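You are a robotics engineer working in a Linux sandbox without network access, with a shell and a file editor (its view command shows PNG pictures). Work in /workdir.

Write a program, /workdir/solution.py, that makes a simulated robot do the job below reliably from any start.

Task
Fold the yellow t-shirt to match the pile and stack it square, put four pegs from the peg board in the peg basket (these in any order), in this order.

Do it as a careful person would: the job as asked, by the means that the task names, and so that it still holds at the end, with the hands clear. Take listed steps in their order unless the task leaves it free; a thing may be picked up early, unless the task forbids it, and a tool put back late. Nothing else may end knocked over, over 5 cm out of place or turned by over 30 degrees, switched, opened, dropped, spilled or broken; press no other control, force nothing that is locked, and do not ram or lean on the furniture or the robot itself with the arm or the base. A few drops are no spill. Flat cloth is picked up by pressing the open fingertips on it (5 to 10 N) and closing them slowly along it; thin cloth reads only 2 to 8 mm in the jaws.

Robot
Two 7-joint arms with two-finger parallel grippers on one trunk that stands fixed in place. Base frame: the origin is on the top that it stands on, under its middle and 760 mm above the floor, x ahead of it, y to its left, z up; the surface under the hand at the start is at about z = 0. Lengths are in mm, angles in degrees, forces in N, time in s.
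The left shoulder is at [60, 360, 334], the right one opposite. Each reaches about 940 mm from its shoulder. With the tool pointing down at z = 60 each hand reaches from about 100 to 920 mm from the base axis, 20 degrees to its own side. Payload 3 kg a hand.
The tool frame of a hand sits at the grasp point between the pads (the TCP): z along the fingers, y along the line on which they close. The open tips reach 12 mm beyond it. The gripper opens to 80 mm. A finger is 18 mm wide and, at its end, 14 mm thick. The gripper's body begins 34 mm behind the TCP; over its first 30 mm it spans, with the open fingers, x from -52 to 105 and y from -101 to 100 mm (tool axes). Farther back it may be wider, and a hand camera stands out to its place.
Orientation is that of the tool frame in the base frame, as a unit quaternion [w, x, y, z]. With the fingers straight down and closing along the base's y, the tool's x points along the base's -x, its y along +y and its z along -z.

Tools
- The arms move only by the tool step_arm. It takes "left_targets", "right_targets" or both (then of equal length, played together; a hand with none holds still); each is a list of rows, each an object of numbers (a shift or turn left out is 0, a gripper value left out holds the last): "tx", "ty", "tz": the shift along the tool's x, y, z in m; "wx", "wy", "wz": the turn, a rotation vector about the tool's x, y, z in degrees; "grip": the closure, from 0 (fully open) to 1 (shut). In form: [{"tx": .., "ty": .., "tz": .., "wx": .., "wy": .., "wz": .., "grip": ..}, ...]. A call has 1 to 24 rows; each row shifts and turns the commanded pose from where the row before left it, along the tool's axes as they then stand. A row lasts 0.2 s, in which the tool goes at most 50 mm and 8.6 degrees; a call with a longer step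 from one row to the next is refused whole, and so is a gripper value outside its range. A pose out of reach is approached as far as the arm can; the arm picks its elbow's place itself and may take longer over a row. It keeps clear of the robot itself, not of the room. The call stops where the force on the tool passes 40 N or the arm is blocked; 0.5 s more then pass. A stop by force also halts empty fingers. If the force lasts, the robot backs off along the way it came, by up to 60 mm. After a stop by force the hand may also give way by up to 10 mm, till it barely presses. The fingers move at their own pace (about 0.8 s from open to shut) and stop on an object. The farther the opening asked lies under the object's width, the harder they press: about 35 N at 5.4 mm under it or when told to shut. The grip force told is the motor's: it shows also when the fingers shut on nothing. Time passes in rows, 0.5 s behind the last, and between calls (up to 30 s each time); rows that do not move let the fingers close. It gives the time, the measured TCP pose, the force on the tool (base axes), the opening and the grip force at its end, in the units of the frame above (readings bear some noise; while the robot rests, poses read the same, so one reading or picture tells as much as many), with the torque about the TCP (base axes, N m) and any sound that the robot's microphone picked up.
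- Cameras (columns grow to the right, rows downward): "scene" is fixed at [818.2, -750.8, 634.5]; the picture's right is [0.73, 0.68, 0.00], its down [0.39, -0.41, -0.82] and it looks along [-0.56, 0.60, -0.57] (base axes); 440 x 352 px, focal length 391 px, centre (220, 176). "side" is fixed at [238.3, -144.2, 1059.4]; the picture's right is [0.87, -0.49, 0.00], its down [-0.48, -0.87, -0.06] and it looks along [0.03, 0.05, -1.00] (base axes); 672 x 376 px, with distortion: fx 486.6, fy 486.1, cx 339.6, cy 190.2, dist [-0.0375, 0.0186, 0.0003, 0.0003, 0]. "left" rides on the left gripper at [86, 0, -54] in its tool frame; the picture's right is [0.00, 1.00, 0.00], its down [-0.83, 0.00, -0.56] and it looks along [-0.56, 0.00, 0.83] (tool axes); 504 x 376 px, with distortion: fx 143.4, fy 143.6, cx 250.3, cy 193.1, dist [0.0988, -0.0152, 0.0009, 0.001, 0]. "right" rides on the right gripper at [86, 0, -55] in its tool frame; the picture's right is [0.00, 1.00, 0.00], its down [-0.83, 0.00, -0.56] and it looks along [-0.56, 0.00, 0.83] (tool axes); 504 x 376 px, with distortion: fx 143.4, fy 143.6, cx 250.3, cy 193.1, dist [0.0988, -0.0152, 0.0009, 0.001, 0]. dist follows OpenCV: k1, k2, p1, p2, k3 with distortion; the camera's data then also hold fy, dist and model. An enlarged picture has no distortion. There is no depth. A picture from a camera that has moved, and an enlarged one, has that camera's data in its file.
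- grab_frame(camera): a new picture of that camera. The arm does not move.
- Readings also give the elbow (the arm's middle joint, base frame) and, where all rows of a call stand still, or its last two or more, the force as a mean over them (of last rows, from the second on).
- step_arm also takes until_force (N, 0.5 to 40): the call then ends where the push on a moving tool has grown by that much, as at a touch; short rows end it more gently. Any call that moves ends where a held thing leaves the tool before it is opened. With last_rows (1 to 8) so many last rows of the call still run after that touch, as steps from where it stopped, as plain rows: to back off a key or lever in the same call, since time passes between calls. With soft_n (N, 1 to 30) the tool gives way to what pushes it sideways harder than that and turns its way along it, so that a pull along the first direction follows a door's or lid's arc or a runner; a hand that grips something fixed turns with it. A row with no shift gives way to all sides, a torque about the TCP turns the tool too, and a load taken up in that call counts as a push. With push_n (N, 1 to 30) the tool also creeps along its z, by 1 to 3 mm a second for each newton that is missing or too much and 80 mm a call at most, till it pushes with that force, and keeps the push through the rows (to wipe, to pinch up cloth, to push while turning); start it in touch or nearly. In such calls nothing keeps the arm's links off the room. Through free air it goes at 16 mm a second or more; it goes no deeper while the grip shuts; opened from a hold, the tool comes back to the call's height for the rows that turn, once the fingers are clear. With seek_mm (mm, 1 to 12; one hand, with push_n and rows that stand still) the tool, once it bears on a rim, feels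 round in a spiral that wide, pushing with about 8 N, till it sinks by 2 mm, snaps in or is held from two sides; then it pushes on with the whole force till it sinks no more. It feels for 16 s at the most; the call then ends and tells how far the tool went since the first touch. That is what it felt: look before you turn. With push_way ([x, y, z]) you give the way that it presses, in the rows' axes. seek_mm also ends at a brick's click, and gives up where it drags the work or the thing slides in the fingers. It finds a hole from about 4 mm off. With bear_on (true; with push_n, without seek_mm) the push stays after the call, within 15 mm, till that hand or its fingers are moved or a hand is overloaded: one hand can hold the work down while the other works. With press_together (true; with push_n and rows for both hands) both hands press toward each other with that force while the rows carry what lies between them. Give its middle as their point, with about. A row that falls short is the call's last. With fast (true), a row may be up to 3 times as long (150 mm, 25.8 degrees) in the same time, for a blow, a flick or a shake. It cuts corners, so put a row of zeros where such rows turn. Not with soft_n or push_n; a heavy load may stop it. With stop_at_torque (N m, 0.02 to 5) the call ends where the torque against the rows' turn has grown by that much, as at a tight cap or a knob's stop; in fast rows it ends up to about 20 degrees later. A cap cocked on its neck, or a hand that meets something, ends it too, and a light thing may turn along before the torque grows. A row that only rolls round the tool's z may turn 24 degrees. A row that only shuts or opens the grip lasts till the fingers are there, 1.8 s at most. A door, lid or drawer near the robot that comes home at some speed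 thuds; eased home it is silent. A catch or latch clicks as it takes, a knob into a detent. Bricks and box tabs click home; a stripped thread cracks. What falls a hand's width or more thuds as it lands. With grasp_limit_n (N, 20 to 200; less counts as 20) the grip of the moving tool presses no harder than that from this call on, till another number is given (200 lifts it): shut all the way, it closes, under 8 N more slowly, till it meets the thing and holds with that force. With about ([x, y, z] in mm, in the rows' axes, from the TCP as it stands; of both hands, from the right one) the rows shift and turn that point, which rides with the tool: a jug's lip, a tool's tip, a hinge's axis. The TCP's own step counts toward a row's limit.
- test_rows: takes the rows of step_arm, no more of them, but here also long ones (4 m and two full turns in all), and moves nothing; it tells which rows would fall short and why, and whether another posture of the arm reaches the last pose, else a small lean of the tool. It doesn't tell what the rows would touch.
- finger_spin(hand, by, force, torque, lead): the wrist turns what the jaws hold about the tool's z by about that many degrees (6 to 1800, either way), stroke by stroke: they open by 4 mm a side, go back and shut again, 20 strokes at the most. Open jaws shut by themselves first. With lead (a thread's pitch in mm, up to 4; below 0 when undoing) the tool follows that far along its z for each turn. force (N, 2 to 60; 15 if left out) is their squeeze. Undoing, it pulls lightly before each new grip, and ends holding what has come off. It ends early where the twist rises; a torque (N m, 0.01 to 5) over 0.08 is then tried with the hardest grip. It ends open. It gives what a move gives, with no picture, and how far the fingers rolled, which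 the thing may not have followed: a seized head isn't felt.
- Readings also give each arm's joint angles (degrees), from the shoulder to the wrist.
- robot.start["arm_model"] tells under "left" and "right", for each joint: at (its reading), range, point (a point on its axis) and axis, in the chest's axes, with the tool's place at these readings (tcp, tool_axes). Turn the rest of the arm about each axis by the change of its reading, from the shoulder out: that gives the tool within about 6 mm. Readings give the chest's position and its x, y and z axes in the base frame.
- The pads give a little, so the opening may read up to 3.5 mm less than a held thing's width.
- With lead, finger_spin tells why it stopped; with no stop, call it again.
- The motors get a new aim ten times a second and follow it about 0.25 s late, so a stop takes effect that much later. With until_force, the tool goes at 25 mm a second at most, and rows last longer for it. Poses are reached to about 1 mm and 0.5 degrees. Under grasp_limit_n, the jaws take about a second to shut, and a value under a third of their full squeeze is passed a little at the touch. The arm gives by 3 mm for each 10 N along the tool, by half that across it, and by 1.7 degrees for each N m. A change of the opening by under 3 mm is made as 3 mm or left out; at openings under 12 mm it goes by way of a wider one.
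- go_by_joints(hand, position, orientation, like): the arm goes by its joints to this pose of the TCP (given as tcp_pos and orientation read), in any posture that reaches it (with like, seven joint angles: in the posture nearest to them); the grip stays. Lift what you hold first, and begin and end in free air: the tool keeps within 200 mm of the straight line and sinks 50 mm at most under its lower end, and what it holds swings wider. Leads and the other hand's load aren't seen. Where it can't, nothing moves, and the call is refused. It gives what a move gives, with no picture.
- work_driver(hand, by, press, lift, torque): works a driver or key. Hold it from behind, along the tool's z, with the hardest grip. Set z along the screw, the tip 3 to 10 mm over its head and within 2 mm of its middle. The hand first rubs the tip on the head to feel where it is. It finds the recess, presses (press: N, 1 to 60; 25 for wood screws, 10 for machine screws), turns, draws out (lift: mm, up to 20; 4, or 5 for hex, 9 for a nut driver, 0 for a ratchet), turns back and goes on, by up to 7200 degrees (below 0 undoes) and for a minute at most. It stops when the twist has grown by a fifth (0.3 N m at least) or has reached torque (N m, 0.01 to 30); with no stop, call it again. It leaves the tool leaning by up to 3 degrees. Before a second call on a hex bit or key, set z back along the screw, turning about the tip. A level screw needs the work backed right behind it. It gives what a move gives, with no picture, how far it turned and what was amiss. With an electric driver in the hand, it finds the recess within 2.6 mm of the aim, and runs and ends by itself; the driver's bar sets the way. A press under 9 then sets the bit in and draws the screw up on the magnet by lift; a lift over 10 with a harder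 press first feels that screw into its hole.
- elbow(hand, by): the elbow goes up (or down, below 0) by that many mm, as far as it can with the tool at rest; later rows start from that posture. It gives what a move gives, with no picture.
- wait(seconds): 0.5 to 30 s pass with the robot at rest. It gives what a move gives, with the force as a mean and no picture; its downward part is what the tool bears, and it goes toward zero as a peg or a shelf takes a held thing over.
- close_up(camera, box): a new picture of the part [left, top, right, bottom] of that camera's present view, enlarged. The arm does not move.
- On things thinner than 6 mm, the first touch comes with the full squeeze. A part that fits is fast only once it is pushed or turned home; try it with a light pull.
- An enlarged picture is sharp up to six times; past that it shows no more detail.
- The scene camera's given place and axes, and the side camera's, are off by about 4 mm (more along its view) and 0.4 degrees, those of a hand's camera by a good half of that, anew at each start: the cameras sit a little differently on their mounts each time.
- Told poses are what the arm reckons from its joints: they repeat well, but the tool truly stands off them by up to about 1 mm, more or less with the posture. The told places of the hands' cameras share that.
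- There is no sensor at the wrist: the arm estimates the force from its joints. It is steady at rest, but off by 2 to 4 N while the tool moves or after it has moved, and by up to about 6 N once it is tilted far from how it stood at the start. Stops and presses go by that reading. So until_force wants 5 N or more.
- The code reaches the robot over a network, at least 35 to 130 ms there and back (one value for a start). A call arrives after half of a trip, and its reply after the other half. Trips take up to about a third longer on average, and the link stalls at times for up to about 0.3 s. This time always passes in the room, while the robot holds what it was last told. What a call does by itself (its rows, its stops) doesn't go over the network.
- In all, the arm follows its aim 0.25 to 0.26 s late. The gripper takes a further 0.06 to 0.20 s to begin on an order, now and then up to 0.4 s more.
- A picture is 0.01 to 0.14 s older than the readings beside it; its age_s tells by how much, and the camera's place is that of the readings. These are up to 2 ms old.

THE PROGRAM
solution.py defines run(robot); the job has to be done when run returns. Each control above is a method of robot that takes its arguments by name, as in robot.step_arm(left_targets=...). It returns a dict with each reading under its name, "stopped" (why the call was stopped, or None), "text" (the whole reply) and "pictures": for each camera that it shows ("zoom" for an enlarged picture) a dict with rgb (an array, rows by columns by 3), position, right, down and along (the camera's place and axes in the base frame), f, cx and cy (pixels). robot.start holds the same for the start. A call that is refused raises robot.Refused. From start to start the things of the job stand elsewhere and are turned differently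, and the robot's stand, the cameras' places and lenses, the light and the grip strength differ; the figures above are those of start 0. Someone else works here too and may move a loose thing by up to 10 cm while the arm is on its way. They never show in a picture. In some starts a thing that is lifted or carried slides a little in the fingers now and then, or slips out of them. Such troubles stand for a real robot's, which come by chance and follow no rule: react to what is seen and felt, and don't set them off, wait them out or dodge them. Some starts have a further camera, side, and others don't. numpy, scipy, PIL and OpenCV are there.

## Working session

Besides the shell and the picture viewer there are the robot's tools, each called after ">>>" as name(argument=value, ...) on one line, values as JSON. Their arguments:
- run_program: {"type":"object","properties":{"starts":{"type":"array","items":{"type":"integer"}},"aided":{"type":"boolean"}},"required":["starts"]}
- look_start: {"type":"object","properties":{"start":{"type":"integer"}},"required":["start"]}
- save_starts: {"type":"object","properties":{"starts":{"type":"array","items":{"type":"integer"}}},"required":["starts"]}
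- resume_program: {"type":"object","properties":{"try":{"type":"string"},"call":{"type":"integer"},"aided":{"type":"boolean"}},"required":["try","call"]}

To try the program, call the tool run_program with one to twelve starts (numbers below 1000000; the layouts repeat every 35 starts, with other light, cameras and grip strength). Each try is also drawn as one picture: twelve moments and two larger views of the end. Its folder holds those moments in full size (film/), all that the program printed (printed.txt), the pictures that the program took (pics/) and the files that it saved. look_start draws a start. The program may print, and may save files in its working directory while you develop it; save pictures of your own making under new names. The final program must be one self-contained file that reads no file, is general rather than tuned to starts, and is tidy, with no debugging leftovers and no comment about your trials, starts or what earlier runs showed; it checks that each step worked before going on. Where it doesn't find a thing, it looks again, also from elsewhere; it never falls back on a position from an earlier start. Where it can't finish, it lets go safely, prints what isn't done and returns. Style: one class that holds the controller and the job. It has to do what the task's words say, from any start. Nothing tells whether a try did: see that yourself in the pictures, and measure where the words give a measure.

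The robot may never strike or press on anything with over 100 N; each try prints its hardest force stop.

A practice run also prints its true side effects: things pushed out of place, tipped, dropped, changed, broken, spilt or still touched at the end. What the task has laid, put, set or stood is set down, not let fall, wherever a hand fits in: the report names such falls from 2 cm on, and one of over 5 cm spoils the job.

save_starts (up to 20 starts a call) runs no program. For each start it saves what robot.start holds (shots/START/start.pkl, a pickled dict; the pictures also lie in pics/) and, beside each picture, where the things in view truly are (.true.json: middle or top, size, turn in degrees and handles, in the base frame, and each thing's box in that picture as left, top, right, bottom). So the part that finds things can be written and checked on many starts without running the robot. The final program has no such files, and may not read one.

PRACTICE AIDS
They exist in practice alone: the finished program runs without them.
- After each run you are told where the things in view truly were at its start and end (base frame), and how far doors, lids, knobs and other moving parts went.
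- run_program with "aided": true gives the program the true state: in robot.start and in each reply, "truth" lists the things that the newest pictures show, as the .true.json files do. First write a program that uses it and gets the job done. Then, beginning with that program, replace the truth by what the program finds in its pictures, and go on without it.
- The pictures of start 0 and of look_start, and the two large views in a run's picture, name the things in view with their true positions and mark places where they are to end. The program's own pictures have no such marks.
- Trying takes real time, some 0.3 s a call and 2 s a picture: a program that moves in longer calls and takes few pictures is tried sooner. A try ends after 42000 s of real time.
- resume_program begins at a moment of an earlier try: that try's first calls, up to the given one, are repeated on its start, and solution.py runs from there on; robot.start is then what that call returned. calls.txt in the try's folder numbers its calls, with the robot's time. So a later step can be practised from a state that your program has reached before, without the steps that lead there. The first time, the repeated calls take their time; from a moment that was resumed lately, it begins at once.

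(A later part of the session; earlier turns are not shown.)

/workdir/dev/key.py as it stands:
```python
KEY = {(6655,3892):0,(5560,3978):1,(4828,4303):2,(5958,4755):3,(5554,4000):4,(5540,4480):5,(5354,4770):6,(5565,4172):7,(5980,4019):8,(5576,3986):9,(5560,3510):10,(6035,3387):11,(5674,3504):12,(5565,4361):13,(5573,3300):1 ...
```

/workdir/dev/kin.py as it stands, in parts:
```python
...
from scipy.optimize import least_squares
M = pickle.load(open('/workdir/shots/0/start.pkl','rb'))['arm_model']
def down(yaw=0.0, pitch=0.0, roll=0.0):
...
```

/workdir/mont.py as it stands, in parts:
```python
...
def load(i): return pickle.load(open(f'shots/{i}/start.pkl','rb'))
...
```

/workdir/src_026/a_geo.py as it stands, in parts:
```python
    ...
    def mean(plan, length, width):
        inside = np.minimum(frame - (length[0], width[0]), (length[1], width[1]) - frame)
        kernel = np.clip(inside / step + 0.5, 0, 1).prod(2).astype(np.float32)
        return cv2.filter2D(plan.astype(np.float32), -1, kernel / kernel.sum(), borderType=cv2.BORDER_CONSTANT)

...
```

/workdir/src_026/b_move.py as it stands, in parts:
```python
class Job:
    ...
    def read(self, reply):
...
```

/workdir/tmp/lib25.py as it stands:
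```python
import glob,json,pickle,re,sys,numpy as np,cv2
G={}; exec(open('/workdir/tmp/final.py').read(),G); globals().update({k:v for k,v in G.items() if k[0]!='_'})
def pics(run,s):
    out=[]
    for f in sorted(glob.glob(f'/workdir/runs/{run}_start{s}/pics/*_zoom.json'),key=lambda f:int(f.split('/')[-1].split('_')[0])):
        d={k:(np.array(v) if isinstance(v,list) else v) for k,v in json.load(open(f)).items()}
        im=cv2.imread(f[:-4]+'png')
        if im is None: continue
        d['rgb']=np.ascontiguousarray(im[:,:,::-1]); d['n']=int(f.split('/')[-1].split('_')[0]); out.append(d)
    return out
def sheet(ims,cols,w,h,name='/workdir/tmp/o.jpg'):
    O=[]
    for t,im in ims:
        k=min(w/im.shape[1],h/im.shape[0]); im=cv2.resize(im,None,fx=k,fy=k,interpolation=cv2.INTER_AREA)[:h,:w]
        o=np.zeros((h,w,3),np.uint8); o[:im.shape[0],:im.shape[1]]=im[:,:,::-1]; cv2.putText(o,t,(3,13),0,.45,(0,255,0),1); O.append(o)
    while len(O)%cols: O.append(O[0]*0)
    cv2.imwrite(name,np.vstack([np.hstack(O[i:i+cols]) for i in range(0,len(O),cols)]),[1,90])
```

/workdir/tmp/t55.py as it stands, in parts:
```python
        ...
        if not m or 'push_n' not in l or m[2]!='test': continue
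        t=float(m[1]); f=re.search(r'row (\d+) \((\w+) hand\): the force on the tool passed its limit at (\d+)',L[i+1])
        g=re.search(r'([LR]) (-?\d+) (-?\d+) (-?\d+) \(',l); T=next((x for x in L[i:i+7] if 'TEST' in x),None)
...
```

```bash
cd /workdir; grep -n -A3 "^2190.5" runs/026_start112/joints.txt; echo; grep -n -A3 "^1378.0" runs/026_start115/joints.txt; echo; grep -A5 "^424.7" runs/026_start114/joints.txt; echo; python3 - <<'E'
import re,glob
rows=[]
for f in sorted(glob.glob('runs/02[4-6]_start*/log.txt')):
    L=open(f).read().split('\n'); J={l.split()[0]:l for l in open(f.replace('log','joints'))}
    for i,l in enumerate(L):
        if l.startswith('    lean ') and 'hangs' in l:
            prev=[x for x in L[:i] if x.startswith('[')][-1]; nxt=[x for x in L[i:] if x.startswith('[')][0]
            t=lambda x: x.split('|')[1].split(']')[0].strip()
            p=re.search(r'L (\S+) (\S+) (\S+).*R (\S+) (\S+) (\S+)',prev).groups()
            js=lambda x:[round(float(v)) for v in re.findall(r'-?\d+\.\d+',J[t(x)].split(' ',1)[1])]
            a,b=js(prev),js(nxt)
            print(f[5:-8],p,'L',a[0],a[2],a[4],'R',a[7],a[9],a[11],'->',b[0],b[2],b[4],'|',b[7],b[9],b[11],'BLOCK' if 'stopped' in L[L.index(nxt)+1] else '')
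E
```

```text
841:2190.5 [21.4, 27.9, 16.2, 137.5, -26.0, 16.8, -35.9] [37.6, 21.6, -0.3, 148.6, -0.6, 9.7, -45.4]
842-2192.9 [4.5, 0.9, 27.2, 123.1, -0.6, 56.4, -65.4] [18.4, 10.6, 11.7, 108.5, 11.6, 80.1, -55.6]
843-2195.7 [49.6, -1.7, -19.1, 125.9, -1.3, 55.5, -67.6] [20.8, 10.6, 13.1, 108.9, 11.3, 77.3, -50.4]
844-2197.6 [69.7, -2.6, -39.3, 126.4, -2.6, 55.5, -67.3] [15.0, 10.9, 19.8, 109.0, 10.0, 76.7, -48.7]

511:1378.0 [22.6, 25.5, 10.7, 141.7, -19.1, 13.7, -50.5] [28.3, 25.4, 10.7, 141.4, -18.8, 14.0, -22.5]
512-1380.6 [10.0, 0.8, 19.3, 123.9, -0.7, 55.6, -72.5] [0.9, 14.9, 33.3, 106.8, 8.3, 77.2, -46.6]
513-1382.8 [41.9, -5.0, -15.8, 130.4, -2.9, 54.2, -74.1] [5.8, 17.2, 34.7, 104.7, 5.5, 73.4, -40.1]
514-1387.5 [27.0, -34.5, -38.2, 152.6, -24.5, 58.5, -90.5] [44.9, 45.9, 29.7, 61.6, -21.4, 77.2, -10.2]

424.7 [20.2, 20.0, 9.7, 153.1, -25.9, 7.7, -35.1] [53.8, 25.3, -4.3, 140.7, 7.1, 13.6, -47.3]
427.1 [4.6, -11.2, 23.2, 132.7, 5.1, 57.9, -67.4] [33.3, 12.1, 2.2, 103.6, 12.8, 83.8, -55.4]
431.1 [34.3, -49.7, -42.0, 152.8, -32.8, 93.7, -90.9] [59.4, 35.0, 11.2, 72.8, 16.4, 75.4, -9.6]
434.7 [42.3, -43.4, -62.1, 161.8, -47.3, 69.3, -85.0] [61.3, 40.5, 7.9, 81.6, 11.6, 60.3, -11.9]
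437.1 [33.0, -52.3, -43.2, 155.8, -35.4, 115.7, -91.1] [56.3, 36.5, 19.7, 77.3, 35.4, 72.3, -13.3]
437.9 [33.0, -52.2, -43.1, 155.9, -35.5, 115.7, -91.0] [56.3, 36.5, 19.8, 77.3, 35.3, 72.2, -13.4]

024_start41 ('507', '91', '304', '490', '-52', '304') L 8 23 1 R -7 40 8 -> -6 2 2 | 30 40 -22 
024_start42 ('500', '69', '305', '478', '-68', '305') L 52 -18 -1 R -11 42 11 -> 46 -45 -30 | 31 39 -21 
024_start42 ('514', '74', '318', '486', '-65', '316') L 49 -17 -1 R -9 40 10 -> 47 -46 -30 | 32 40 -20 
024_start44 ('473', '104', '298', '469', '-34', '297') L 8 23 4 R 33 1 13 -> 32 -41 -32 | 58 11 16 
024_start46 ('507', '74', '294', '486', '-68', '296') L 44 -11 0 R -3 34 9 -> 23 -21 -9 | 27 40 -16 
024_start46 ('520', '71', '289', '502', '-64', '288') L 7 25 -1 R -6 38 6 -> 4 -2 4 | 26 42 -18 
024_start47 ('515', '75', '315', '485', '-65', '316') L 8 24 0 R -3 33 12 -> 29 -26 -20 | 29 41 -13 
024_start47 ('518', '54', '303', '489', '-87', '305') L 47 -13 1 R -30 60 7 -> 30 -28 -21 | 19 54 -21 
024_start50 ('505', '102', '302', '500', '-37', '300') L -12 41 4 R 9 25 7 -> 32 -38 -26 | 43 27 -15 
024_start50 ('506', '105', '310', '495', '-37', '310') L 29 1 0 R 21 12 11 -> 30 -36 -24 | 50 18 -9 
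024_start54 ('498', '59', '297', '487', '-77', '295') L 50 -15 0 R -22 54 6 -> 34 -30 -20 | 19 49 -20 
024_start54 ('509', '59', '298', '490', '-73', '296') L 49 -15 0 R -12 42 9 -> 32 -28 -19 | 23 44 -16 
024_start56 ('500', '107', '322', '502', '-38', '320') L 9 21 2 R 11 23 7 -> -4 -11 -6 | 45 29 -10 
024_start56 ('504', '106', '313', '510', '-36', '312') L -9 38 4 R 23 11 7 -> 4 -19 -12 | 50 20 -6 
024_start56 ('494', '102', '306', '495', '-30', '305') L 8 23 3 R 23 11 9 -> 10 -23 -14 | 51 20 -6 
024_start61 ('497', '107', '291', '472', '-35', '293') L 10 20 2 R -19 55 7 -> 46 -55 -41 | 41 41 -23 
024_start63 ('481', '43', '318', '463', '-93', '318') L 50 -13 -1 R -3 31 13 -> 33 -29 -22 | 28 41 -13 
024_start73 ('502', '81', '302', '479', '-54', '300') L -10 42 2 R -10 43 9 -> 20 -26 -18 | 34 39 -23 
024_start74 ('457', '106', '299', '465', '-36', '300') L 8 24 5 R -1 38 6 -> 0 -14 -8 | 41 38 -17 
024_start74 ('488', '100', '296', '494', '-30', '294') L 8 23 2 R -1 37 4 -> 9 -21 -14 | 41 37 -18 
026_start107 ('498', '98', '312', '481', '-44', '314') L 9 22 2 R -11 45 8 -> -2 -1 -1 | 26 45 -18 
026_start112 ('506', '71', '307', '487', '-70', '308') L 49 -16 -1 R -10 41 9 -> 44 -43 -28 | 31 39 -20 
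026_start112 ('484', '79', '307', '470', '-64', '308') L 49 -16 -2 R -16 48 8 -> 46 -44 -29 | 27 44 -23 
026_start112 ('513', '65', '304', '488', '-72', '304') L 48 -15 0 R -22 54 6 -> 45 -44 -28 | 25 46 -24 
026_start112 ('488', '96', '312', '478', '-42', '313') L 50 -18 -2 R -7 41 8 -> 46 -44 -29 | 32 39 -20 
026_start112 ('518', '77', '296', '501', '-60', '297') L 4 27 -1 R 18 12 12 -> 50 -19 -1 | 21 13 11 BLOCK
026_start113 ('494', '97', '302', '468', '-42', '302') L 9 22 2 R 2 32 12 -> 7 -12 -9 | 35 36 -13 
026_start113 ('498', '93', '297', '480', '-46', '297') L 9 22 1 R -7 41 8 -> 5 -10 -8 | 31 41 -17 
026_start114 ('482', '129', '316', '478', '-9', '313') L 5 23 5 R 33 2 13 -> 34 -42 -33 | 59 11 16 
026_start114 ('474', '129', '308', '486', '-13', '307') L 2 26 6 R 31 5 10 -> 31 -40 -31 | 57 14 16 
026_start115 ('527', '104', '289', '504', '-37', '287') L 9 19 0 R -1 34 8 -> 22 -35 -22 | 44 30 -22 
026_start115 ('519', '103', '293', '502', '-35', '292') L 9 20 0 R 17 16 12 -> 23 -35 -22 | 51 19 -13 
026_start115 ('526', '101', '288', '506', '-31', '287') L 10 20 0 R 5 29 9 -> 29 -41 -26 | 46 27 -19 
026_start115 ('528', '98', '291', '502', '-30', '290') L 10 19 -1 R 1 33 8 -> 42 -16 -3 | 6 35 6 BLOCK
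026_start115 ('532', '100', '292', '511', '-27', '290') L 9 20 0 R 3 32 6 -> 29 -40 -25 | 45 29 -20 
026_start116 ('496', '62', '312', '469', '-79', '312') L 8 26 1 R -16 45 12 -> -4 8 9 | 19 50 -21 
026_start116 ('518', '72', '304', '494', '-70', '304') L 46 -14 0 R -12 43 8 -> 26 -22 -12 | 22 46 -19 
026_start117 ('522', '61', '311', '494', '-81', '311') L 46 -13 0 R -16 46 8 -> 30 -27 -20 | 22 50 -18 
026_start117 ('522', '60', '303', '503', '-83', '303') L 47 -14 1 R -8 37 8 -> 31 -28 -21 | 28 42 -14 
026_start118 ('508', '104', '295', '480', '-37', '297') L 6 23 2 R -5 40 8 -> 51 -50 -34 | 33 38 -19 
026_start119 ('526', '53', '290', '500', '-86', '290') L 14 19 -2 R -14 42 8 -> 2 -1 -1 | 23 45 -19 
026_start119 ('496', '71', '294', '478', '-70', '294') L 10 23 1 R -8 40 9 -> 0 1 0 | 25 42 -17 
026_start120 ('489', '98', '301', '486', '-37', '299') L 8 23 3 R -9 45 4 -> 34 -39 -27 | 35 39 -23 
026_start121 ('532', '60', '290', '507', '-81', '290') L 48 -16 1 R -11 40 8 -> 30 -27 -20 | 24 45 -13 
026_start122 ('506', '106', '305', '514', '-35', '305') L 2 27 3 R 9 26 4 -> -1 -16 -11 | 47 30 -12 
026_start122 ('520', '106', '300', '512', '-35', '299') L 2 27 1 R 8 26 6 -> 1 -18 -13 | 46 31 -13 
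026_start122 ('508', '106', '293', '516', '-35', '292') L 32 -3 0 R 22 11 8 -> 10 -27 -20 | 54 16 -5 
026_start122 ('518', '106', '290', '511', '-36', '293') L 7 22 1 R 7 28 5 -> 0 -17 -13 | 46 31 -15 
026_start122 ('513', '106', '295', '508', '-35', '295') L -11 40 3 R 2 32 6 -> -2 -15 -11 | 45 34 -17 
```

```bash
cd /workdir; python3 - <<'E'
import re,glob
for f in sorted(glob.glob('runs/026_start*/log.txt')):
    print(f[5:-8])
    L=open(f).read().split('\n'); s=''
    for l in L:
        l=l.strip()
        if l.startswith('pile '): s+=' P'+re.sub(r'\.\d','',' '.join(l.split()[1:4]))
        elif l.startswith('shape '): s+=' S'+re.sub(r'\.\d+','',l.split('] ')[1]+']')
        elif l.startswith('lean '): s+=' '+re.sub(r'\.\d+','',l.split(' near')[0]).replace('lean ','ln').replace(' low ',' lo').replace(' hangs ',' h')
        elif l.startswith('collar end'): s+=' C'+re.sub(r'\.\d+','',l[11:]).replace(', ',',').replace(' ','')
        elif l.startswith('stack '): s+=' \n        => '+re.sub(r' red.*creases','',l[6:])
        elif l.startswith('RESULT'): print('   ',s.replace(', ',','),l); s=''
E
```

```text
026_start107
     S-8 [424,182] P[392,307] -0 S-8 [221,183] ln10 lo42 h[245,240] C[106,84][-117,-130] C[106,88][-114,-127] 
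        => [-0.72,-0.23] -3.0 [235.4,195.0] edges 11.8 out [8.6,9.2] [0.33,0.43] RESULT -5.8
026_start112
     S-8 [418,178] P[435,293] -25 S-8 [215,185] ln0 lo42 h[239,238] C[94,70][-108,-109] C[90,78][-112,-108] 
        => [-3.0,0.5] 4.5 [225.5,192.8] edges 13.4 out [10.7,9.7] [1.08,0.86] RESULT -0.29
     S-8 [418,186] P[435,293] -25 S-4 [218,187] ln0 lo42 h[236,240] C[94,94][-130,-100] 
        => [-9.6,-0.7] 8.0 [222.8,209.3] edges 27.8 out [13.5,20.4] [0.79,0.71] RESULT 5.4
     S-10 [424,172] P[435,293] -25 S-9 [211,173] ln0 lo42 h[235,235] C[102,112][-123,-112] 
        => [-14.6,-8.6] -7.0 [207.9,200.8] edges 35.7 out [10.5,13.5] [0.56,0.49] RESULT 10.7
     S-8 [424,169] S-7 [412,170] P[435,293] -25 S-6 [220,170] ln0 lo42 h[247,241] C[106,74][-136,-121] C[98,96][-141,-127] 
        => [-12.9,2.9] 7.0 [215.9,197.3] edges 29.7 out [15.0,12.3] [0.61,0.73] RESULT 4.7
026_start113
     S-12 [426,176] P[385,322] -5 S-10 [211,180] ln10 lo42 h[233,233] C[90,92][-106,-112] 
        => [18.8,-5.9] 3.0 [223.3,173.8] edges 23.9 out [7.1,11.4] [0.35,0.36] RESULT -1.13
     S-8 [422,185] P[385,321] -5 S-8 [207,189] ln10 lo42 h[230,228] C[80,90][-110,-110] 
        => [10.9,-5.2] 3.5 [223.8,183.1] edges 16.8 out [9.6,7.2] [0.37,0.35] RESULT -6.4
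026_start114
     S1 [420,168] P[324,384] -16 S0 [220,171] ln45 lo42 h[243,249] C[96,70][-130,-130] S1 [419,172] S1 [419,172] P[323,384] -16 S4 [213,174] ln45 lo42 h[238,237] C[96,76][-120,-114] C[84,74][-126,-128] 
        => [-3.8,-5.4] 0.5 [226.0,182.6] edges 7.1 out [9.9,7.7] [0.25,0.45] RESULT -6.5
026_start115
     S-8 [418,175] P[436,371] -8 S-10 [201,183] ln0 lo42 h[221,219] C[88,68][-114,-124] C[88,84][-112,-122] 
        => [16.6,4.9] 0.0 [211.9,175.0] edges 22.7 out [7.6,6.2] [0.51,0.26] RESULT -2.3
     S-8 [419,174] P[436,371] -8 S-9 [204,176] ln0 lo42 h[225,222] C[82,102][-100,-93] C[86,104][-113,-112] 
        => [7.4,-4.1] 7.0 [208.8,193.6] edges 27.6 out [9.0,13.8] [0.71,0.33] RESULT 2.6
     S-7 [418,169] P[436,371] -8 S-9 [201,175] ln0 lo42 h[220,220] C[70,82][-115,-136] 
        => [13.1,-7.5] 5.5 [217.8,169.5] edges 25.6 out [11.1,18.0] [0.29,0.26] RESULT 3.0
     S-10 [420,167] P[436,371] -8 S-11 [204,169] ln0 lo42 h[221,223] C[64,76][-125,-114] 
        => [7.8,-5.9] 4.5 [223.4,163.7] edges 25.0 out [11.9,13.2] [0.35,0.36] RESULT 0.02
     S-9 [421,160] P[436,371] -8 S-7 [204,163] ln0 lo42 h[221,223] C[82,74][-97,-111] C[82,72][-112,-121] 
        => [10.6,-0.2] 0.0 [218.5,164.2] edges 13.3 out [8.7,8.1] [0.31,0.32] RESULT -5.2
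026_start116
     S-11 [430,177] P[391,279] 28 S-11 [220,180] ln15 lo42 h[243,242] C[94,98][-120,-122] 
        => [-5.6,4.3] 4.0 [232.5,200.7] edges 20.5 out [14.2,10.1] [1.18,0.45] RESULT -1.85
     S-11 [426,184] P[391,279] 28 S-8 [214,186] ln15 lo42 h[234,235] C[98,92][-117,-116] 
        => [-3.8,3.7] 1.0 [226.0,192.5] edges 9.9 out [6.8,4.9] [0.58,0.61] RESULT -4.0
026_start117
     S-10 [424,183] P[382,277] -22 S-9 [220,186] ln5 lo42 h[240,245] C[96,80][-116,-105] C[106,84][-119,-106] 
        => [-0.9,-2.6] -1.5 [230.8,198.8] edges 13.0 out [12.9,13.8] [0.39,0.39] RESULT -1.19
     S-10 [424,182] P[384,278] -23 S-9 [210,186] ln5 lo42 h[235,232] C[86,94][-108,-116] 
        => [4.9,-1.6] 4.5 [237.6,191.0] edges 18.8 out [5.8,8.3] [0.48,0.49] RESULT -5.2
026_start118
     S-9 [422,180] P[423,294] -30 S-8 [206,182] ln0 lo42 h[226,232] C[96,88][-126,-142] 
        => [14.0,2.9] 0.5 [220.2,185.3] edges 16.7 out [9.6,6.4] [0.39,0.42] RESULT -6.0
026_start119
     S-8 [421,180] P[408,283] -5 S-11 [204,184] ln5 lo42 h[224,221] C[82,82][-120,-128] 
        => [11.0,-0.8] -1.0 [215.2,179.1] edges 17.0 out [5.4,7.8] [1.14,0.69] RESULT -0.82
     S-12 [420,172] P[412,281] -5 S-7 [205,180] ln5 lo42 h[226,226] C[82,80][-108,-116] 
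        => [-4.0,5.7] -5.0 [226.6,188.5] edges 17.4 out [11.0,11.9] [0.48,0.53] RESULT -3.1
026_start120
     S-2 [424,171] P[425,329] -16 S-2 [206,173] ln0 lo42 h[232,230] C[86,82][-120,-113] 
        => [-3.6,-6.9] 3.0 [219.6,172.0] edges 18.8 out [6.2,6.9] [0.55,0.61] RESULT -4.2
026_start121
     S-14 [426,177] P[371,276] -12 S-11 [204,181] ln10 lo42 h[223,221] C[90,82][-99,-111] C[88,84][-110,-110] 
        => [-0.8,2.6] -2.5 [217.6,175.2] edges 11.8 out [6.5,3.6] [0.51,0.48] RESULT -5.1
026_start122
     S3 [424,173] P[370,386] 11 S3 [212,173] ln20 lo42 h[236,236] C[76,84][-124,-115] 
        => [4.3,5.1] 0.5 [239.3,173.5] edges 12.7 out [7.1,10.0] [0.77,0.57] RESULT -3.3
     S-3 [423,177] P[370,386] 10 S-1 [205,182] ln20 lo42 h[229,234] C[86,92][-108,-110] 
        => [10.1,-2.2] 4.0 [228.2,181.4] edges 18.3 out [11.3,9.4] [1.1,1.41] RESULT 2.6
     S0 [417,176] P[370,386] 11 S3 [202,182] ln15 lo42 h[224,224] C[86,96][-111,-110] 
        => [4.1,-4.0] 4.5 [217.6,180.4] edges 14.7 out [13.2,10.4] [1.31,1.47] RESULT 3.9
     S-1 [427,176] P[370,386] 10 S-0 [202,176] ln15 lo42 h[221,224] C[98,74][-123,-121] C[92,80][-108,-110] 
        => [8.0,3.8] 2.5 [223.8,184.4] edges 12.2 out [12.8,10.1] [1.07,0.76] RESULT -0.84
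     S-4 [425,171] P[370,386] 10 S-3 [206,174] ln15 lo42 h[228,224] C[108,82][-110,-115] C[104,90][-107,-114] 
        => [14.6,1.0] 3.5 [229.1,189.2] edges 22.7 out [13.2,14.8] [0.75,0.82] RESULT -0.22
```

```bash
cd /workdir; cat > tmp/t80.py <<'E'
import re,glob,ast,numpy as np
R=[]
for f in sorted(glob.glob('runs/02[0-6]_start*/log.txt')):
    L=open(f).read().split('\n'); d={}
    num=lambda l:[float(v) for v in re.findall(r'-?\d+\.?\d*(?:e-?\d+)?',l)]
    for l in L:
        l=l.strip()
        if l.startswith('pile '): d['pile']=num(l)[:3]
        elif l.startswith('shape '): d['shape']=num(l)
        elif l.startswith('lean '): n=num(l); d['lean']=n[0]; d['hang']=n[2:4]; d['near']=n[4] if len(n)>4 else np.nan; d['C']=[]
        elif l.startswith('collar end'): d['C'].append(num(l))
        elif l.startswith('stack ') and 'hang' in d:
            d['stack']=num(l); d['f']=f[5:-8]; R.append(d); d={}
if __name__=='__main__':
    for run in sorted({d['f'][:3] for d in R}):
        S=[d for d in R if d['f'][:3]==run]
        A=np.array([[np.mean(d['hang']),d['near'],*d['stack'][:6]] for d in S])
        print(run,len(S),'mean',A.mean(0).round(1),'sd',A.std(0).round(1))
    S=[d for d in R if d['f'][:3] in('021','024','026')]
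    h=np.array([np.mean(d['hang']) for d in S]); dh=np.array([d['hang'][0]-d['hang'][1] for d in S]); st=np.array([d['stack'][:6] for d in S]); P=np.array([d['pile'] for d in S]); sh=np.array([d['shape'][:5] for d in S])
    tip=np.array([np.mean(d['C'][-1][2:]) if d['C'] else np.nan for d in S]); asd=np.array([(d['C'][-1][0]-d['C'][-1][1])/2 if d['C'] else np.nan for d in S]); nC=np.array([len(d['C']) for d in S])
    F=dict(h=h,dh=dh,px=P[:,0],py=P[:,1],pw=P[:,2],sw=sh[:,2],sl=sh[:,3],swd=sh[:,4],tip=tip,asd=asd,nC=nC)
    for k,n in enumerate(['along','aside','turn','len','wid','edges']):
        y=st[:,k]; print(n,'mean %.1f sd %.1f'%(y.mean(),y.std()),' '.join('%s r%.2f(b%.2f)'%(m,np.corrcoef(x[ok],y[ok])[0,1],np.polyfit(x[ok],y[ok],1)[0]) for m,x in F.items() for ok in [np.isfinite(x)] if abs(np.corrcoef(x[ok],y[ok])[0,1])>0.2))
    print(len(S), h.mean())
E
python3 tmp/t80.py; sed -n 175,260p src/a_geo.py
```

```text
020 11 mean [ 240.6 -114.3   -0.8   -1.4    1.   226.3  185.3   13.5] sd [6.2 3.1 4.4 3.2 3.3 5.6 8.5 4.6]
021 12 mean [ 234.5 -111.2   -1.8    0.3    0.8  221.6  180.9   14.5] sd [5.8 2.9 5.4 4.1 3.6 5.1 8.  6.3]
024 20 mean [ 235.2 -111.6    2.3   -1.2    1.5  227.8  180.5   15. ] sd [8.7 4.3 5.2 3.7 2.8 8.5 7.5 5.8]
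026 27 mean [ 231.1 -109.6    3.4   -0.9    1.9  223.2  184.9   18.7] sd [ 7.7  3.8  8.9  4.2  3.6  7.9 11.6  6.7]
along mean 2.0 sd 7.5 h r-0.38(b-0.35) dh r-0.26(b-0.55) py r0.28(b0.05) pw r0.22(b0.10) sl r-0.30(b-0.32)
aside mean -0.8 sd 4.1 swd r0.23(b0.15) asd r0.42(b0.36)
turn mean 1.5 sd 3.4 py r0.24(b0.02) sw r0.35(b0.22) asd r-0.35(b-0.25)
len mean 224.4 sd 8.0 h r0.61(b0.62) px r-0.38(b-0.11) sw r0.30(b0.45) sl r0.60(b0.70) asd r0.21(b0.35)
wid mean 182.6 sd 9.9 h r0.31(b0.39) py r-0.29(b-0.07) sl r0.35(b0.50) swd r0.59(b0.95)
edges mean 16.6 sd 6.6 px r0.26(b0.06) asd r-0.30(b-0.42)
59 233.18813559322035
    """A mask sampled in a turned frame: one row for each length along the direction, one column for each width."""
    return sample(mask, origin + np.dstack(np.meshgrid(lengths, widths, indexing='ij')) @ axes(direction)) > 0.5


def side_edge(mask, origin, direction, side, lengths):
    """How far a shape reaches to the left (1) or right (-1) of a line, at each length along it."""
    widths = np.arange(0, 180, CELL)
    return (window(mask, origin, direction, lengths, side * widths) * widths).max(1)


def outline(mask):
    rings = cv2.findContours(mask.astype(np.uint8), cv2.RETR_EXTERNAL, cv2.CHAIN_APPROX_NONE)[0]
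    return max(rings, key=len)[:, 0] * CELL + ORIGIN


def inward(mask, tip, depth):
    points = GRID[mask]
    return tip + depth * unit(points[norm(points - tip, axis=1) < 42].mean(0) - tip)


def corners(mask, bluntest=0.43, radius=30):
    """Convex corners of a shape, each with the share of a disc round it that the shape fills."""
    ring, kernel = outline(mask), disc(radius).astype(np.float32)
    filled = sample(cv2.filter2D(mask.astype(np.float32), -1, kernel / kernel.sum()), ring)
    found = []
    for i in np.argsort(filled):
        if filled[i] < bluntest and filled[i] <= filled[norm(ring - ring[i], axis=1) < radius].min():
            if all(norm(ring[i] - tip) > radius for tip, _ in found):
                found.append((ring[i], filled[i]))
    return found


def rectangle(mask, near, span):
    """Middle, direction and size of the rectangle that a shape's sides follow."""
    points, ring, fits = GRID[mask], outline(mask), []
    for direction in near + np.arange(-span, span + 0.1, 0.5):
        low, high = np.percentile(points @ axes(direction).T, [5, 95], axis=0)
        middle, half = (low + high) / 2, (high - low) / 1.8
        miss = np.minimum(abs((abs(ring @ axes(direction).T - middle) - half).max(1)), 10).mean()
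        fits.append((miss, middle @ axes(direction), direction, 2 * half))
    return min(fits, key=lambda fit: fit[0])[1:]


def find_cloth(yellow, red):
    """The largest yellow thing, with its red print, or None."""
    found = parts(grow(yellow | grow(red, -2, 8, -6), 4, -4, -4, 6), 8000)
    return next((part for part in found if area(part & yellow) > 0.5 * area(part)), None)


def creasing(image, yellow, red, zone):
    """How sharply the shading changes in a zone of the shirt, away from its edges and print; 1 is a deep crease."""
    cloth = find_cloth(yellow, red)
    if cloth is None:
        return 0
    leaf = grow(cloth, -6) & grow(cloth & red, 30) & (image[..., 1] > image[..., 0])
    plain = zone & grow(cloth, -14) & ~grow(cloth & red, 8) & ~grow(leaf, 10)
    steepness = ndi.gaussian_gradient_magnitude(np.log(image[..., 1] + 4), 1.0)[plain]
    return 10 * np.ptp(np.percentile(steepness, [50, 97])) if plain.any() else 0


def suits_both_hands(between):
    """Whether the two hands can take spots that lie so far from each other."""
    distance = norm(between, axis=-1)
    return (distance > np.where(abs(between[..., 1]) > 115, 160, 198)) & (distance < 480)


def way_in(mask, p, q):
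    """The direction in which a shape lies, square to the line between two points of its outline."""
    way = angle(p - q) + 90
    return way + 180 * ((GRID[mask].mean(0) - p) @ heading(way) < 0)


def straight_ends(mask):
    """Pairs of corners that could end the hem: how unlike it they are, the corners, the way into the shirt."""
    for (p, sharp_p), (q, sharp_q) in itertools.combinations(corners(mask, 0.46), 2):
        half, middle, way = norm(p - q) / 2, (p + q) / 2, way_in(mask, p, q)
        if not 108 < half < 168:
            continue
        inside = window(mask, middle, way, np.arange(14, 130, 8), np.linspace(14 - half, half - 14, 20)).mean()
        before = window(mask, middle, way, np.arange(-60, -22, 6), np.linspace(-half, half, 20)).mean()
        beside = max(window(mask, middle, way, np.arange(0, 130, 8), side * np.arange(175, 215, 5)).mean()
                     for side in (-1, 1))
        unlike = 1 - inside + before + beside + max(sharp_p + sharp_q - 0.6, 0) + abs(2 * half - 295) / 500
        yield unlike, p, q, way
```

```bash
cd /workdir; python3 build.py final tmp/final.py; cat tmp/t77.py; python3 tmp/t77.py 026 122 119 116 112; ls runs/026_start122 | head -80 | tr '\n' ' '
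```

```text
1365 lines
exec(open('/workdir/tmp/lib25.py').read())
run=sys.argv[1]; ims=[]; S=0.62
for s in sys.argv[2:]:
    r=f'runs/{run}_start{s}'; log=open(r+'/log.txt').read(); piles=re.findall(r'pile \[([^\]]*)\] ([-\d.]+)',log); res=re.findall(r'RESULT ([-\d.inf]+)',log)
    way=float(piles[-1][1]); pile=np.array(eval(piles[-1][0]))-3*heading(way)
    for i,f in enumerate(sorted(glob.glob(r+'/*_stack.pkl'),key=lambda f:int(f.split('/')[-1].split('_')[0]))):
        k=int(f.split('/')[-1].split('_')[0]); a,b=[pickle.load(open(x,'rb'))['pic'] for x in (f,f.replace('%02d_stack'%k,'%02d_stackr'%(k+1)))]
        g=pile+patch((0,0),155,1/S)@axes(way); A,B=(flatten(p,68,g)[0].astype(np.uint8) for p in (a,b)); n=len(A)//2; im=np.ascontiguousarray(np.vstack([B[:n],A[n:]]))
        px=lambda p:tuple(int(x) for x in (np.array(p)+155)*S)
        cv2.rectangle(im,px((-114.5,-94.5)),px((114.5,94.5)),(255,255,255),1); ims.append(('%s/%d %s'%(s,i,res[i]),im[::-1][10:-10]))
sheet(ims,8,194,174)
01_survey.jpg 01_survey.pkl 02_spread.jpg 02_spread.pkl 03_spread.jpg 03_spread.pkl 04_spread.jpg 04_spread.pkl 05_spread.jpg 05_spread.pkl 06_hem.jpg 06_hem.pkl 07_flip.jpg 07_flip.pkl 08_held.jpg 08_held.pkl 09_held.jpg 09_held.pkl 100_stack.jpg 100_stack.pkl 101_stackr.jpg 101_stackr.pkl 102_pegs.jpg 102_pegs.pkl 103_pegs.jpg 103_pegs.pkl 104_close.jpg 104_close.pkl 105_recheck.jpg 105_recheck.pkl 106_pegs.jpg 106_pegs.pkl 107_pegs.jpg 107_pegs.pkl 108_close.jpg 108_close.pkl 109_recheck.jpg 109_recheck.pkl 10_flip.jpg 10_flip.pkl 110_pegs.jpg 110_pegs.pkl 111_pegs.jpg 111_pegs.pkl 112_close.jpg 112_close.pkl 113_pegs.jpg 113_pegs.pkl 114_pegs.jpg 114_pegs.pkl 115_close.jpg 115_close.pkl 116_recheck.jpg 116_recheck.pkl 117_pegs.jpg 117_pegs.pkl 118_pegs.jpg 118_pegs.pkl 119_close.jpg 119_close.pkl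 11_held.jpg 11_held.pkl 120_pegs.jpg 120_pegs.pkl 121_pegs.jpg 121_pegs.pkl 122_close.jpg 122_close.pkl 123_recheck.jpg 123_recheck.pkl 124_pegs.jpg 124_pegs.pkl 125_pegs.jpg 125_pegs.pkl 12_strip.jpg 12_strip.pkl 13_pile.jpg 13_pile.pkl 14_packet.jpg 14_packet.pkl 
```

View /workdir/tmp/o.jpg

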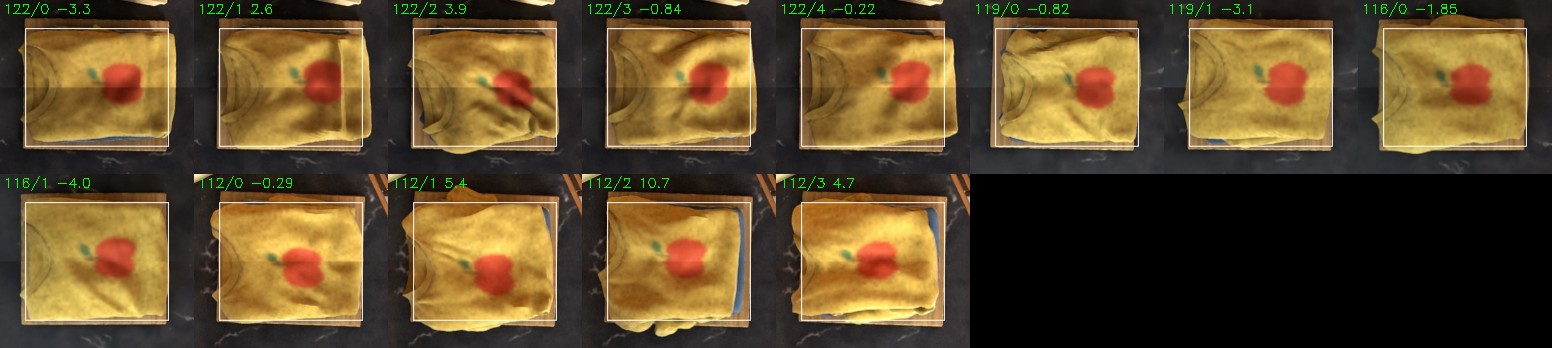

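```bash
cd /workdir; grep -l "127 N" runs/02*_start*/log.txt; grep -h -B3 -A0 "TROUBLE.*passed its limit" runs/026_start*/log.txt | grep -v "^--" | grep -v "^       stopped" | cut -c1-200 | sed -e 's/(the readings.*//' ; grep -c "nip " runs/026_start*/log.txt | awk -F: '{s+=$2} END {print s}'
```

```text
runs/021_start5/log.txt
    EASE ['left', 'right']
[2897|360.2] nip 2 L 239 154 16 (0 0 1) F -1 -1 1 w29.8 g0 j17/27 R 184 -136 16 (-0 0 1) F -0 -1 6 w30.1 g1 j19/38
    TROUBLE stopped in row 1 (right hand): the force on the tool passed its limit at 57 N 
[1203|145.2] pinch 5 L 236 188 22 (-0 -0 -0) F 0 1 0 w30.6 g0 j11/-4 R 201 -99 22 (0 -0 0) F 2 1 -0 w29.8 g1 j15/10
[1225|147.3] nip {'push_n': 7} 5 L 236 190 17 (-0 -2 5) F -0 1 0 w30.2 g0 j12/-5 R 201 -98 16 (-0 -1 6) F 1 1 2 w29.8 g0 j17/11
    TROUBLE stopped in row 5 (left hand): the force on the tool passed its limit at 52 N 
[6595|1042.0] pinch 4 L 351 40 22 (-0 1 -0) F -0 1 1 w35.8 g0 j26/23 R 551 34 23 (0 -0 -1) F 0 1 -1 w35.8 g0 j47/30
[6608|1043.7] nip {'push_n': 7} 5 L 351 41 17 (-0 -1 5) F 0 0 2 w10.1 g0 j26/22 R 552 33 13 (-0 1 10) F 2 1 -1 w26.9 g0 j48/29
    TROUBLE stopped in row 5 (right hand): the force on the tool passed its limit at 40 N 
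    EASE ['left', 'right']
[7759|1276.5] nip 2 L 318 187 16 (-0 0 1) F -0 -2 2 w30.1 g0 j17/-20 R 319 -103 17 (0 -0 1) F 1 0 1 w30.2 g0 j19/-6
    TROUBLE stopped in row 1 (left hand): the force on the tool passed its limit at 52 N 
    EASE ['left', 'right']
[1197|155.7] nip 2 L 272 74 15 (0 0 2) F 0 -1 3 w30.4 g0 j18/-5 R 279 -220 16 (0 -0 2) F 0 -2 11 w30.0 g0 j13/10
    TROUBLE stopped in row 1 (right hand): the force on the tool passed its limit at 46 N 
[ 427| 50.0] pinch 5 L 310 29 21 (-1 0 1) F -2 -1 -2 w29.8 g0 j22/10 R 308 -251 22 (1 -0 0) F 1 0 -2 w30.4 g0 j15/29
[ 445| 51.8] nip {'push_n': 7} 5 L 310 29 15 (-1 0 6) F -3 -0 2 w29.6 g0 j23/9 R 309 -253 17 (-0 1 5) F 1 -0 0 w30.2 g0 j16/28
    TROUBLE stopped in row 5 (right hand): the force on the tool passed its limit at 63 N 
[ 773| 96.5] pinch 5 L 255 82 21 (-0 -0 1) F -1 -1 1 w30.5 g0 j18/20 R 255 -212 22 (0 1 0) F 1 -1 -1 w29.7 g0 j12/19
[ 793| 98.6] nip {'push_n': 7} 5 L 256 82 16 (-1 -1 5) F -2 -1 2 w29.7 g0 j19/18 R 256 -215 18 (-1 2 4) F -1 -2 1 w29.7 g0 j13/18
    TROUBLE stopped in row 5 (right hand): the force on the tool passed its limit at 61 N 
[ 966|125.5] pinch 5 L 257 78 22 (0 -0 0) F -3 -0 2 w29.7 g0 j20/30 R 263 -214 21 (-0 1 1) F 1 -1 -0 w30.2 g0 j15/38
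[ 980|127.5] nip {'push_n': 7} 5 L 257 79 16 (-0 -1 6) F -4 0 2 w29.7 g0 j21/28 R 264 -215 17 (-0 2 4) F -0 -1 1 w30.2 g0 j17/36
    TROUBLE stopped in row 5 (right hand): the force on the tool passed its limit at 49 N 
[8135|1383.9] pinch 5 L 210 146 22 (-0 0 0) F 0 2 -2 w30.5 g0 j17/36 R 212 -138 22 (-1 -1 0) F -1 -0 2 w29.8 g0 j11/7
[8144|1385.8] nip {'push_n': 7} 5 L 209 147 15 (2 -1 7) F 0 1 1 w30.2 g0 j18/32 R 212 -140 17 (1 1 5) F -1 -0 2 w29.8 g0 j13/8
    TROUBLE stopped in row 5 (left hand): the force on the tool passed its limit at 64 N 
[8155|1388.0] pinch 1 L 209 147 20 (-0 0 0) F -0 -0 -2 w38.5 g0 j17/35 R 211 -140 21 (0 0 0) F -1 -0 -0 w37.8 g0 j11/8
[8163|1389.6] nip {'push_n': 7} 5 L 208 148 15 (1 -1 4) F 1 -0 0 w38.5 g0 j18/32 R 211 -140 16 (-0 0 5) F -1 0 3 w37.8 g0 j13/8
    TROUBLE stopped in row 5 (left hand): the force on the tool passed its limit at 56 N 
[8177|1392.2] pinch 1 L 207 148 19 (-0 0 0) F 0 0 -2 w44.2 g0 j17/36 R 211 -140 21 (-0 -0 0) F -1 1 1 w43.8 g0 j11/7
[8184|1393.5] nip {'push_n': 7} 5 L 206 149 15 (1 -1 4) F 1 1 0 w44.5 g0 j18/33 R 210 -141 17 (1 0 4) F -1 1 3 w43.8 g0 j12/8
    TROUBLE stopped in row 4 (left hand): the force on the tool passed its limit at 48 N 
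528
```

```bash
cd /workdir; grep -B6 "127 N" runs/021_start5/log.txt | cut -c1-220 | head -12; cat > tmp/t81.py <<'E'
import re,glob,numpy as np,pickle
exec(open('/workdir/tmp/final.py').read())
st=pickle.load(open(sorted(glob.glob('shots/*/start.pkl'))[0],'rb'))
print([j['range'] for j in st['arm_model']['left']['joints']] if 'joints' in st['arm_model']['left'] else st['arm_model']['left'])
rows=[]
for f in sorted(glob.glob('runs/02[1-6]_start*/log.txt')):
    L=open(f).read().split('\n'); 
    try: J={l.split()[0]:l for l in open(f.replace('log','joints'))}
    except: continue
    for i,l in enumerate(L):
        if l.startswith('[') and "'push_n'" in l:
            t=l.split('|')[1].split(']')[0].strip(); js=[float(v) for v in re.findall(r'-?\d+\.\d+',J[t].split(' ',1)[1])]
            nxt=' '.join(L[i+1:i+6]); stop=re.search(r'\((\w+) hand\): the force on the tool passed its limit at (\d+)',L[i+1]) or ('EASE' in L[i+1] and re.search(r'\((\w+) hand\): the force on the tool passed its limit at (\d+)',L[i+3]))
            for h,k,n in (('L',0,'left'),('R',7,'right')):
                m=re.search(r' %s (-?\d+) (-?\d+) (-?\d+) '%h,l)
                if m: rows.append((f[5:-8],n,[int(v) for v in m.groups()],js[k:k+7],int(stop.group(2)) if stop and stop.group(1)==n else 0))
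pickle.dump(rows,open('tmp/nips.pkl','wb'))
for r in rows:
    if r[4]: print(r)
print(len(rows))
E
python3 tmp/t81.py
```

```text
    pattern {'hem': [189.4, -2.5], 'way': -12.8, 'length': 429.8, 'width': 324.0, 'skew': -12, 'misfit': 2.4}
    keep 06_hem [[224.0, 151.0, 9.0], [172.0, -158.0, 13.0], [521.0, -242.0, 1.0], [561.0, 147.0, 12.0]] [613.0, -94.0, 2.0] 0.95 23.0
[1592|101.1] pinch 6 L 309 138 141 (-1 1 -1) F 1 2 -1 w30.0 g0 j-12/29 R 254 -152 140 (-1 -1 -0) F 2 -0 -0 w30.0 g0 j-21/59
[1595|102.4] pinch 3 L 228 139 72 (-0 -0 0) F 1 1 -0 w30.0 g0 j-1/37 R 174 -151 72 (-1 -1 -0) F 1 1 0 w30.0 g0 j-6/72
[1609|105.2] feel {'until_force': 5} 11 L 229 139 21 (-1 -0 1) F 1 0 -0 w30.0 g0 j13/9 R 174 -153 22 (0 0 0) F 1 0 -1 w30.0 g0 j16/43
[1627|106.8] pinch {'push_n': 7} 5 L 228 139 16 (1 0 5) F 1 1 2 w9.8 g0 j15/5 R 171 -154 15 (3 2 6) F -0 1 1 w6.7 g0 j18/40
       stopped in row 5 (right hand): the force on the tool passed its limit at 127 N (the readings are from after the stop); the commanded pose is now the measured one []
    TROUBLE stopped in row 5 (right hand): the force on the tool passed its limit at 127 N (the readings are from after the stop); the commanded pose is now the measured one blaming>pinch>play
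{'at': [25.84, 29.06, 5.73, 82.07, -2.98, 69.0, 31.94], 'range': [[-164.0, 164.0], [-99.0, 99.0], [-164.0, 164.0], [6.0, 174.0], [-164.0, 164.0], [-33.0, 179.0], [-209.0, 119.0]], 'point': [[60.0, 360.0, 0.0], [60.0, 360.0, 0.0], [198.1, 293.1, 276.3], [259.1, 254.4, 236.4], [590.8, 52.9, 175.8], [590.8, 52.9, 175.8], [665.5, 6.3, 68.8]], 'axis': [[0.0, 0.0, -1.0], [0.4359, 0.9, 0.0], [-0.4372, 0.2117, -0.8741], [0.5123, 0.8575, -0.0485], [-0.7925, 0.4937, 0.3581], [0.5288, 0.8488, 0.0], [-0.0003, 0.0001, 1.0]], 'slides': [False, False, False, False, False, False, False], 'tcp': [665.5, 6.3, -31.2], 'tool_axes': [[-1.0, -0.0003, -0.0003], [-0.0003, 1.0, -0.0001], [0.0003, -0.0001, -1.0]]}
('021_start5', 'right', [171, -154, 15], [5.2, 18.1, 40.1, 169.5, -16.6, 17.4, 35.6], 127)
('022_start0', 'left', [178, 196, 15], [34.6, 12.5, 15.3, 169.8, -11.5, 25.2, 8.0], 67)
('022_start0', 'right', [174, -156, 15], [24.6, 14.7, 27.0, 167.8, -27.3, 21.3, 18.5], 40)
('022_start0', 'right', [177, -156, 15], [23.0, 15.0, 27.8, 167.4, -28.7, 21.9, 19.7], 52)
('022_start1', 'left', [186, 198, 15], [38.1, 12.0, 10.8, 170.4, -9.0, 22.9, 6.0], 40)
('022_start10', 'left', [178, 197, 15], [-4.6, 19.9, 44.1, 167.6, -39.1, 31.4, 26.5], 67)
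('022_start11', 'left', [182, 197, 15], [35.5, 12.4, 13.8, 169.9, -10.7, 24.5, 7.3], 87)
('022_start11', 'right', [328, -210, 14], [30.9, 17.0, -1.3, 156.9, 1.4, 26.0, -0.9], 40)
('022_start2', 'left', [182, 198, 15], [36.6, 12.3, 12.6, 169.9, -10.4, 24.5, 6.7], 40)
('022_start2', 'left', [186, 198, 15], [35.7, 12.2, 12.7, 170.1, -10.5, 23.5, 6.9], 90)
('022_start2', 'right', [174, -156, 15], [18.4, 15.9, 31.6, 167.4, -32.9, 22.3, 22.6], 40)
('022_start2', 'right', [178, -156, 15], [16.9, 16.2, 32.2, 167.0, -32.7, 22.8, 22.5], 45)
('022_start2', 'left', [143, 154, 15], [42.6, 12.7, 19.0, 169.9, -18.2, 20.0, 12.2], 40)
('022_start2', 'left', [179, 150, 15], [36.0, 13.9, 18.6, 167.2, -18.0, 20.8, 12.8], 40)
('022_start3', 'right', [174, -157, 15], [19.1, 15.8, 31.1, 167.4, -31.8, 22.4, 21.7], 40)
('022_start3', 'right', [178, -157, 15], [17.6, 15.9, 31.7, 167.1, -31.9, 22.7, 21.8], 40)
('022_start3', 'right', [265, -207, 15], [3.5, 15.6, 25.5, 164.6, -24.1, 22.9, 16.8], 44)
('022_start4', 'left', [178, 196, 15], [36.0, 12.5, 14.2, 169.6, -10.4, 25.6, 7.0], 40)
('022_start4', 'left', [186, 197, 15], [34.1, 12.2, 13.9, 170.2, -12.1, 23.2, 8.2], 40)
('022_start5', 'left', [182, 198, 15], [38.7, 12.2, 11.1, 170.1, -9.2, 24.3, 6.6], 40)
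('022_start5', 'left', [186, 197, 15], [37.4, 12.1, 11.4, 170.2, -9.5, 23.2, 6.3], 40)
('022_start6', 'left', [176, 197, 15], [38.0, 12.4, 12.8, 169.7, -8.7, 25.6, 5.7], 40)
('022_start8', 'right', [172, -156, 15], [28.2, 14.4, 24.7, 168.1, -24.9, 20.6, 17.4], 65)
('022_start9', 'left', [186, 198, 15], [35.6, 12.2, 12.8, 170.0, -11.1, 23.8, 7.7], 40)
('022_start9', 'left', [141, 174, 18], [40.5, 12.1, 20.5, 170.1, -13.8, 25.2, 9.1], 55)
('023_start2', 'left', [252, 99, 14], [40.2, 17.4, 8.7, 160.6, -17.9, 10.8, 12.8], 47)
('023_start2', 'left', [250, 98, 12], [49.7, 19.0, -4.5, 163.1, -35.8, -2.5, 27.4], 72)
('023_start22', 'left', [270, 90, 15], [24.7, 22.9, 23.4, 147.6, -17.7, 36.3, 12.7], 40)
('023_start28', 'left', [249, 104, 12], [43.5, 19.5, -2.8, 161.2, -55.5, -1.0, 42.8], 75)
('023_start28', 'left', [247, 104, 15], [17.9, 22.6, 30.1, 151.4, -23.2, 35.5, 16.9], 40)
('023_start33', 'left', [298, 120, 12], [42.3, 19.2, -2.4, 162.4, -21.5, -1.9, 16.2], 40)
('023_start33', 'left', [296, 118, 13], [30.9, 18.4, 10.1, 158.2, -17.3, 12.5, 12.7], 40)
('023_start5', 'left', [249, 114, 14], [41.8, 16.5, 6.4, 163.0, -15.4, 9.2, 10.6], 48)
('023_start5', 'left', [246, 112, 13], [53.5, 18.2, -6.3, 166.8, -22.4, -5.5, 16.8], 40)
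('023_start5', 'left', [245, 114, 14], [33.2, 17.0, 12.1, 162.8, -27.8, 9.7, 19.9], 47)
('023_start5', 'left', [247, 112, 12], [50.8, 18.8, -8.3, 164.4, -42.5, -3.9, 32.5], 78)
('023_start5', 'left', [244, 116, 15], [21.8, 20.5, 25.9, 153.7, -19.8, 33.3, 14.0], 40)
('023_start6', 'left', [273, 98, 15], [39.7, 20.8, 9.5, 148.5, -7.0, 35.1, 5.0], 40)
('024_start44', 'right', [547, -121, 15], [25.7, 33.3, 0.3, 126.1, -0.8, 20.5, -118.4], 40)
('026_start113', 'right', [184, -136, 16], [8.1, 19.2, 38.2, 165.0, -61.2, 21.2, 27.7], 57)
('026_start115', 'left', [236, 190, 17], [50.3, 12.5, -5.9, 166.6, -49.5, 21.3, -3.2], 52)
('026_start115', 'right', [552, 33, 13], [9.7, 48.9, 29.6, 104.4, -38.1, 37.0, -116.0], 40)
('026_start115', 'left', [317, 187, 16], [58.5, 17.2, -20.3, 165.4, -4.2, 3.3, -46.9], 52)
('026_start116', 'right', [280, -220, 16], [16.8, 13.9, 11.0, 164.6, -63.4, 20.8, -0.7], 46)
('026_start119', 'right', [309, -253, 17], [-12.7, 16.5, 28.5, 162.9, -75.6, 23.9, 0.4], 63)
('026_start121', 'right', [256, -215, 18], [15.6, 13.4, 18.2, 165.7, -60.3, 25.7, 3.6], 61)
('026_start121', 'right', [264, -215, 17], [-6.7, 17.2, 36.8, 164.2, -68.9, 30.7, 7.2], 49)
('026_start122', 'left', [209, 147, 15], [5.0, 18.6, 32.6, 166.9, -45.6, 13.1, 44.9], 64)
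('026_start122', 'left', [208, 148, 15], [4.9, 18.4, 32.4, 167.4, -45.9, 12.4, 44.9], 56)
('026_start122', 'left', [206, 149, 15], [3.9, 18.7, 33.7, 167.3, -44.4, 13.5, 43.8], 48)
1811
```

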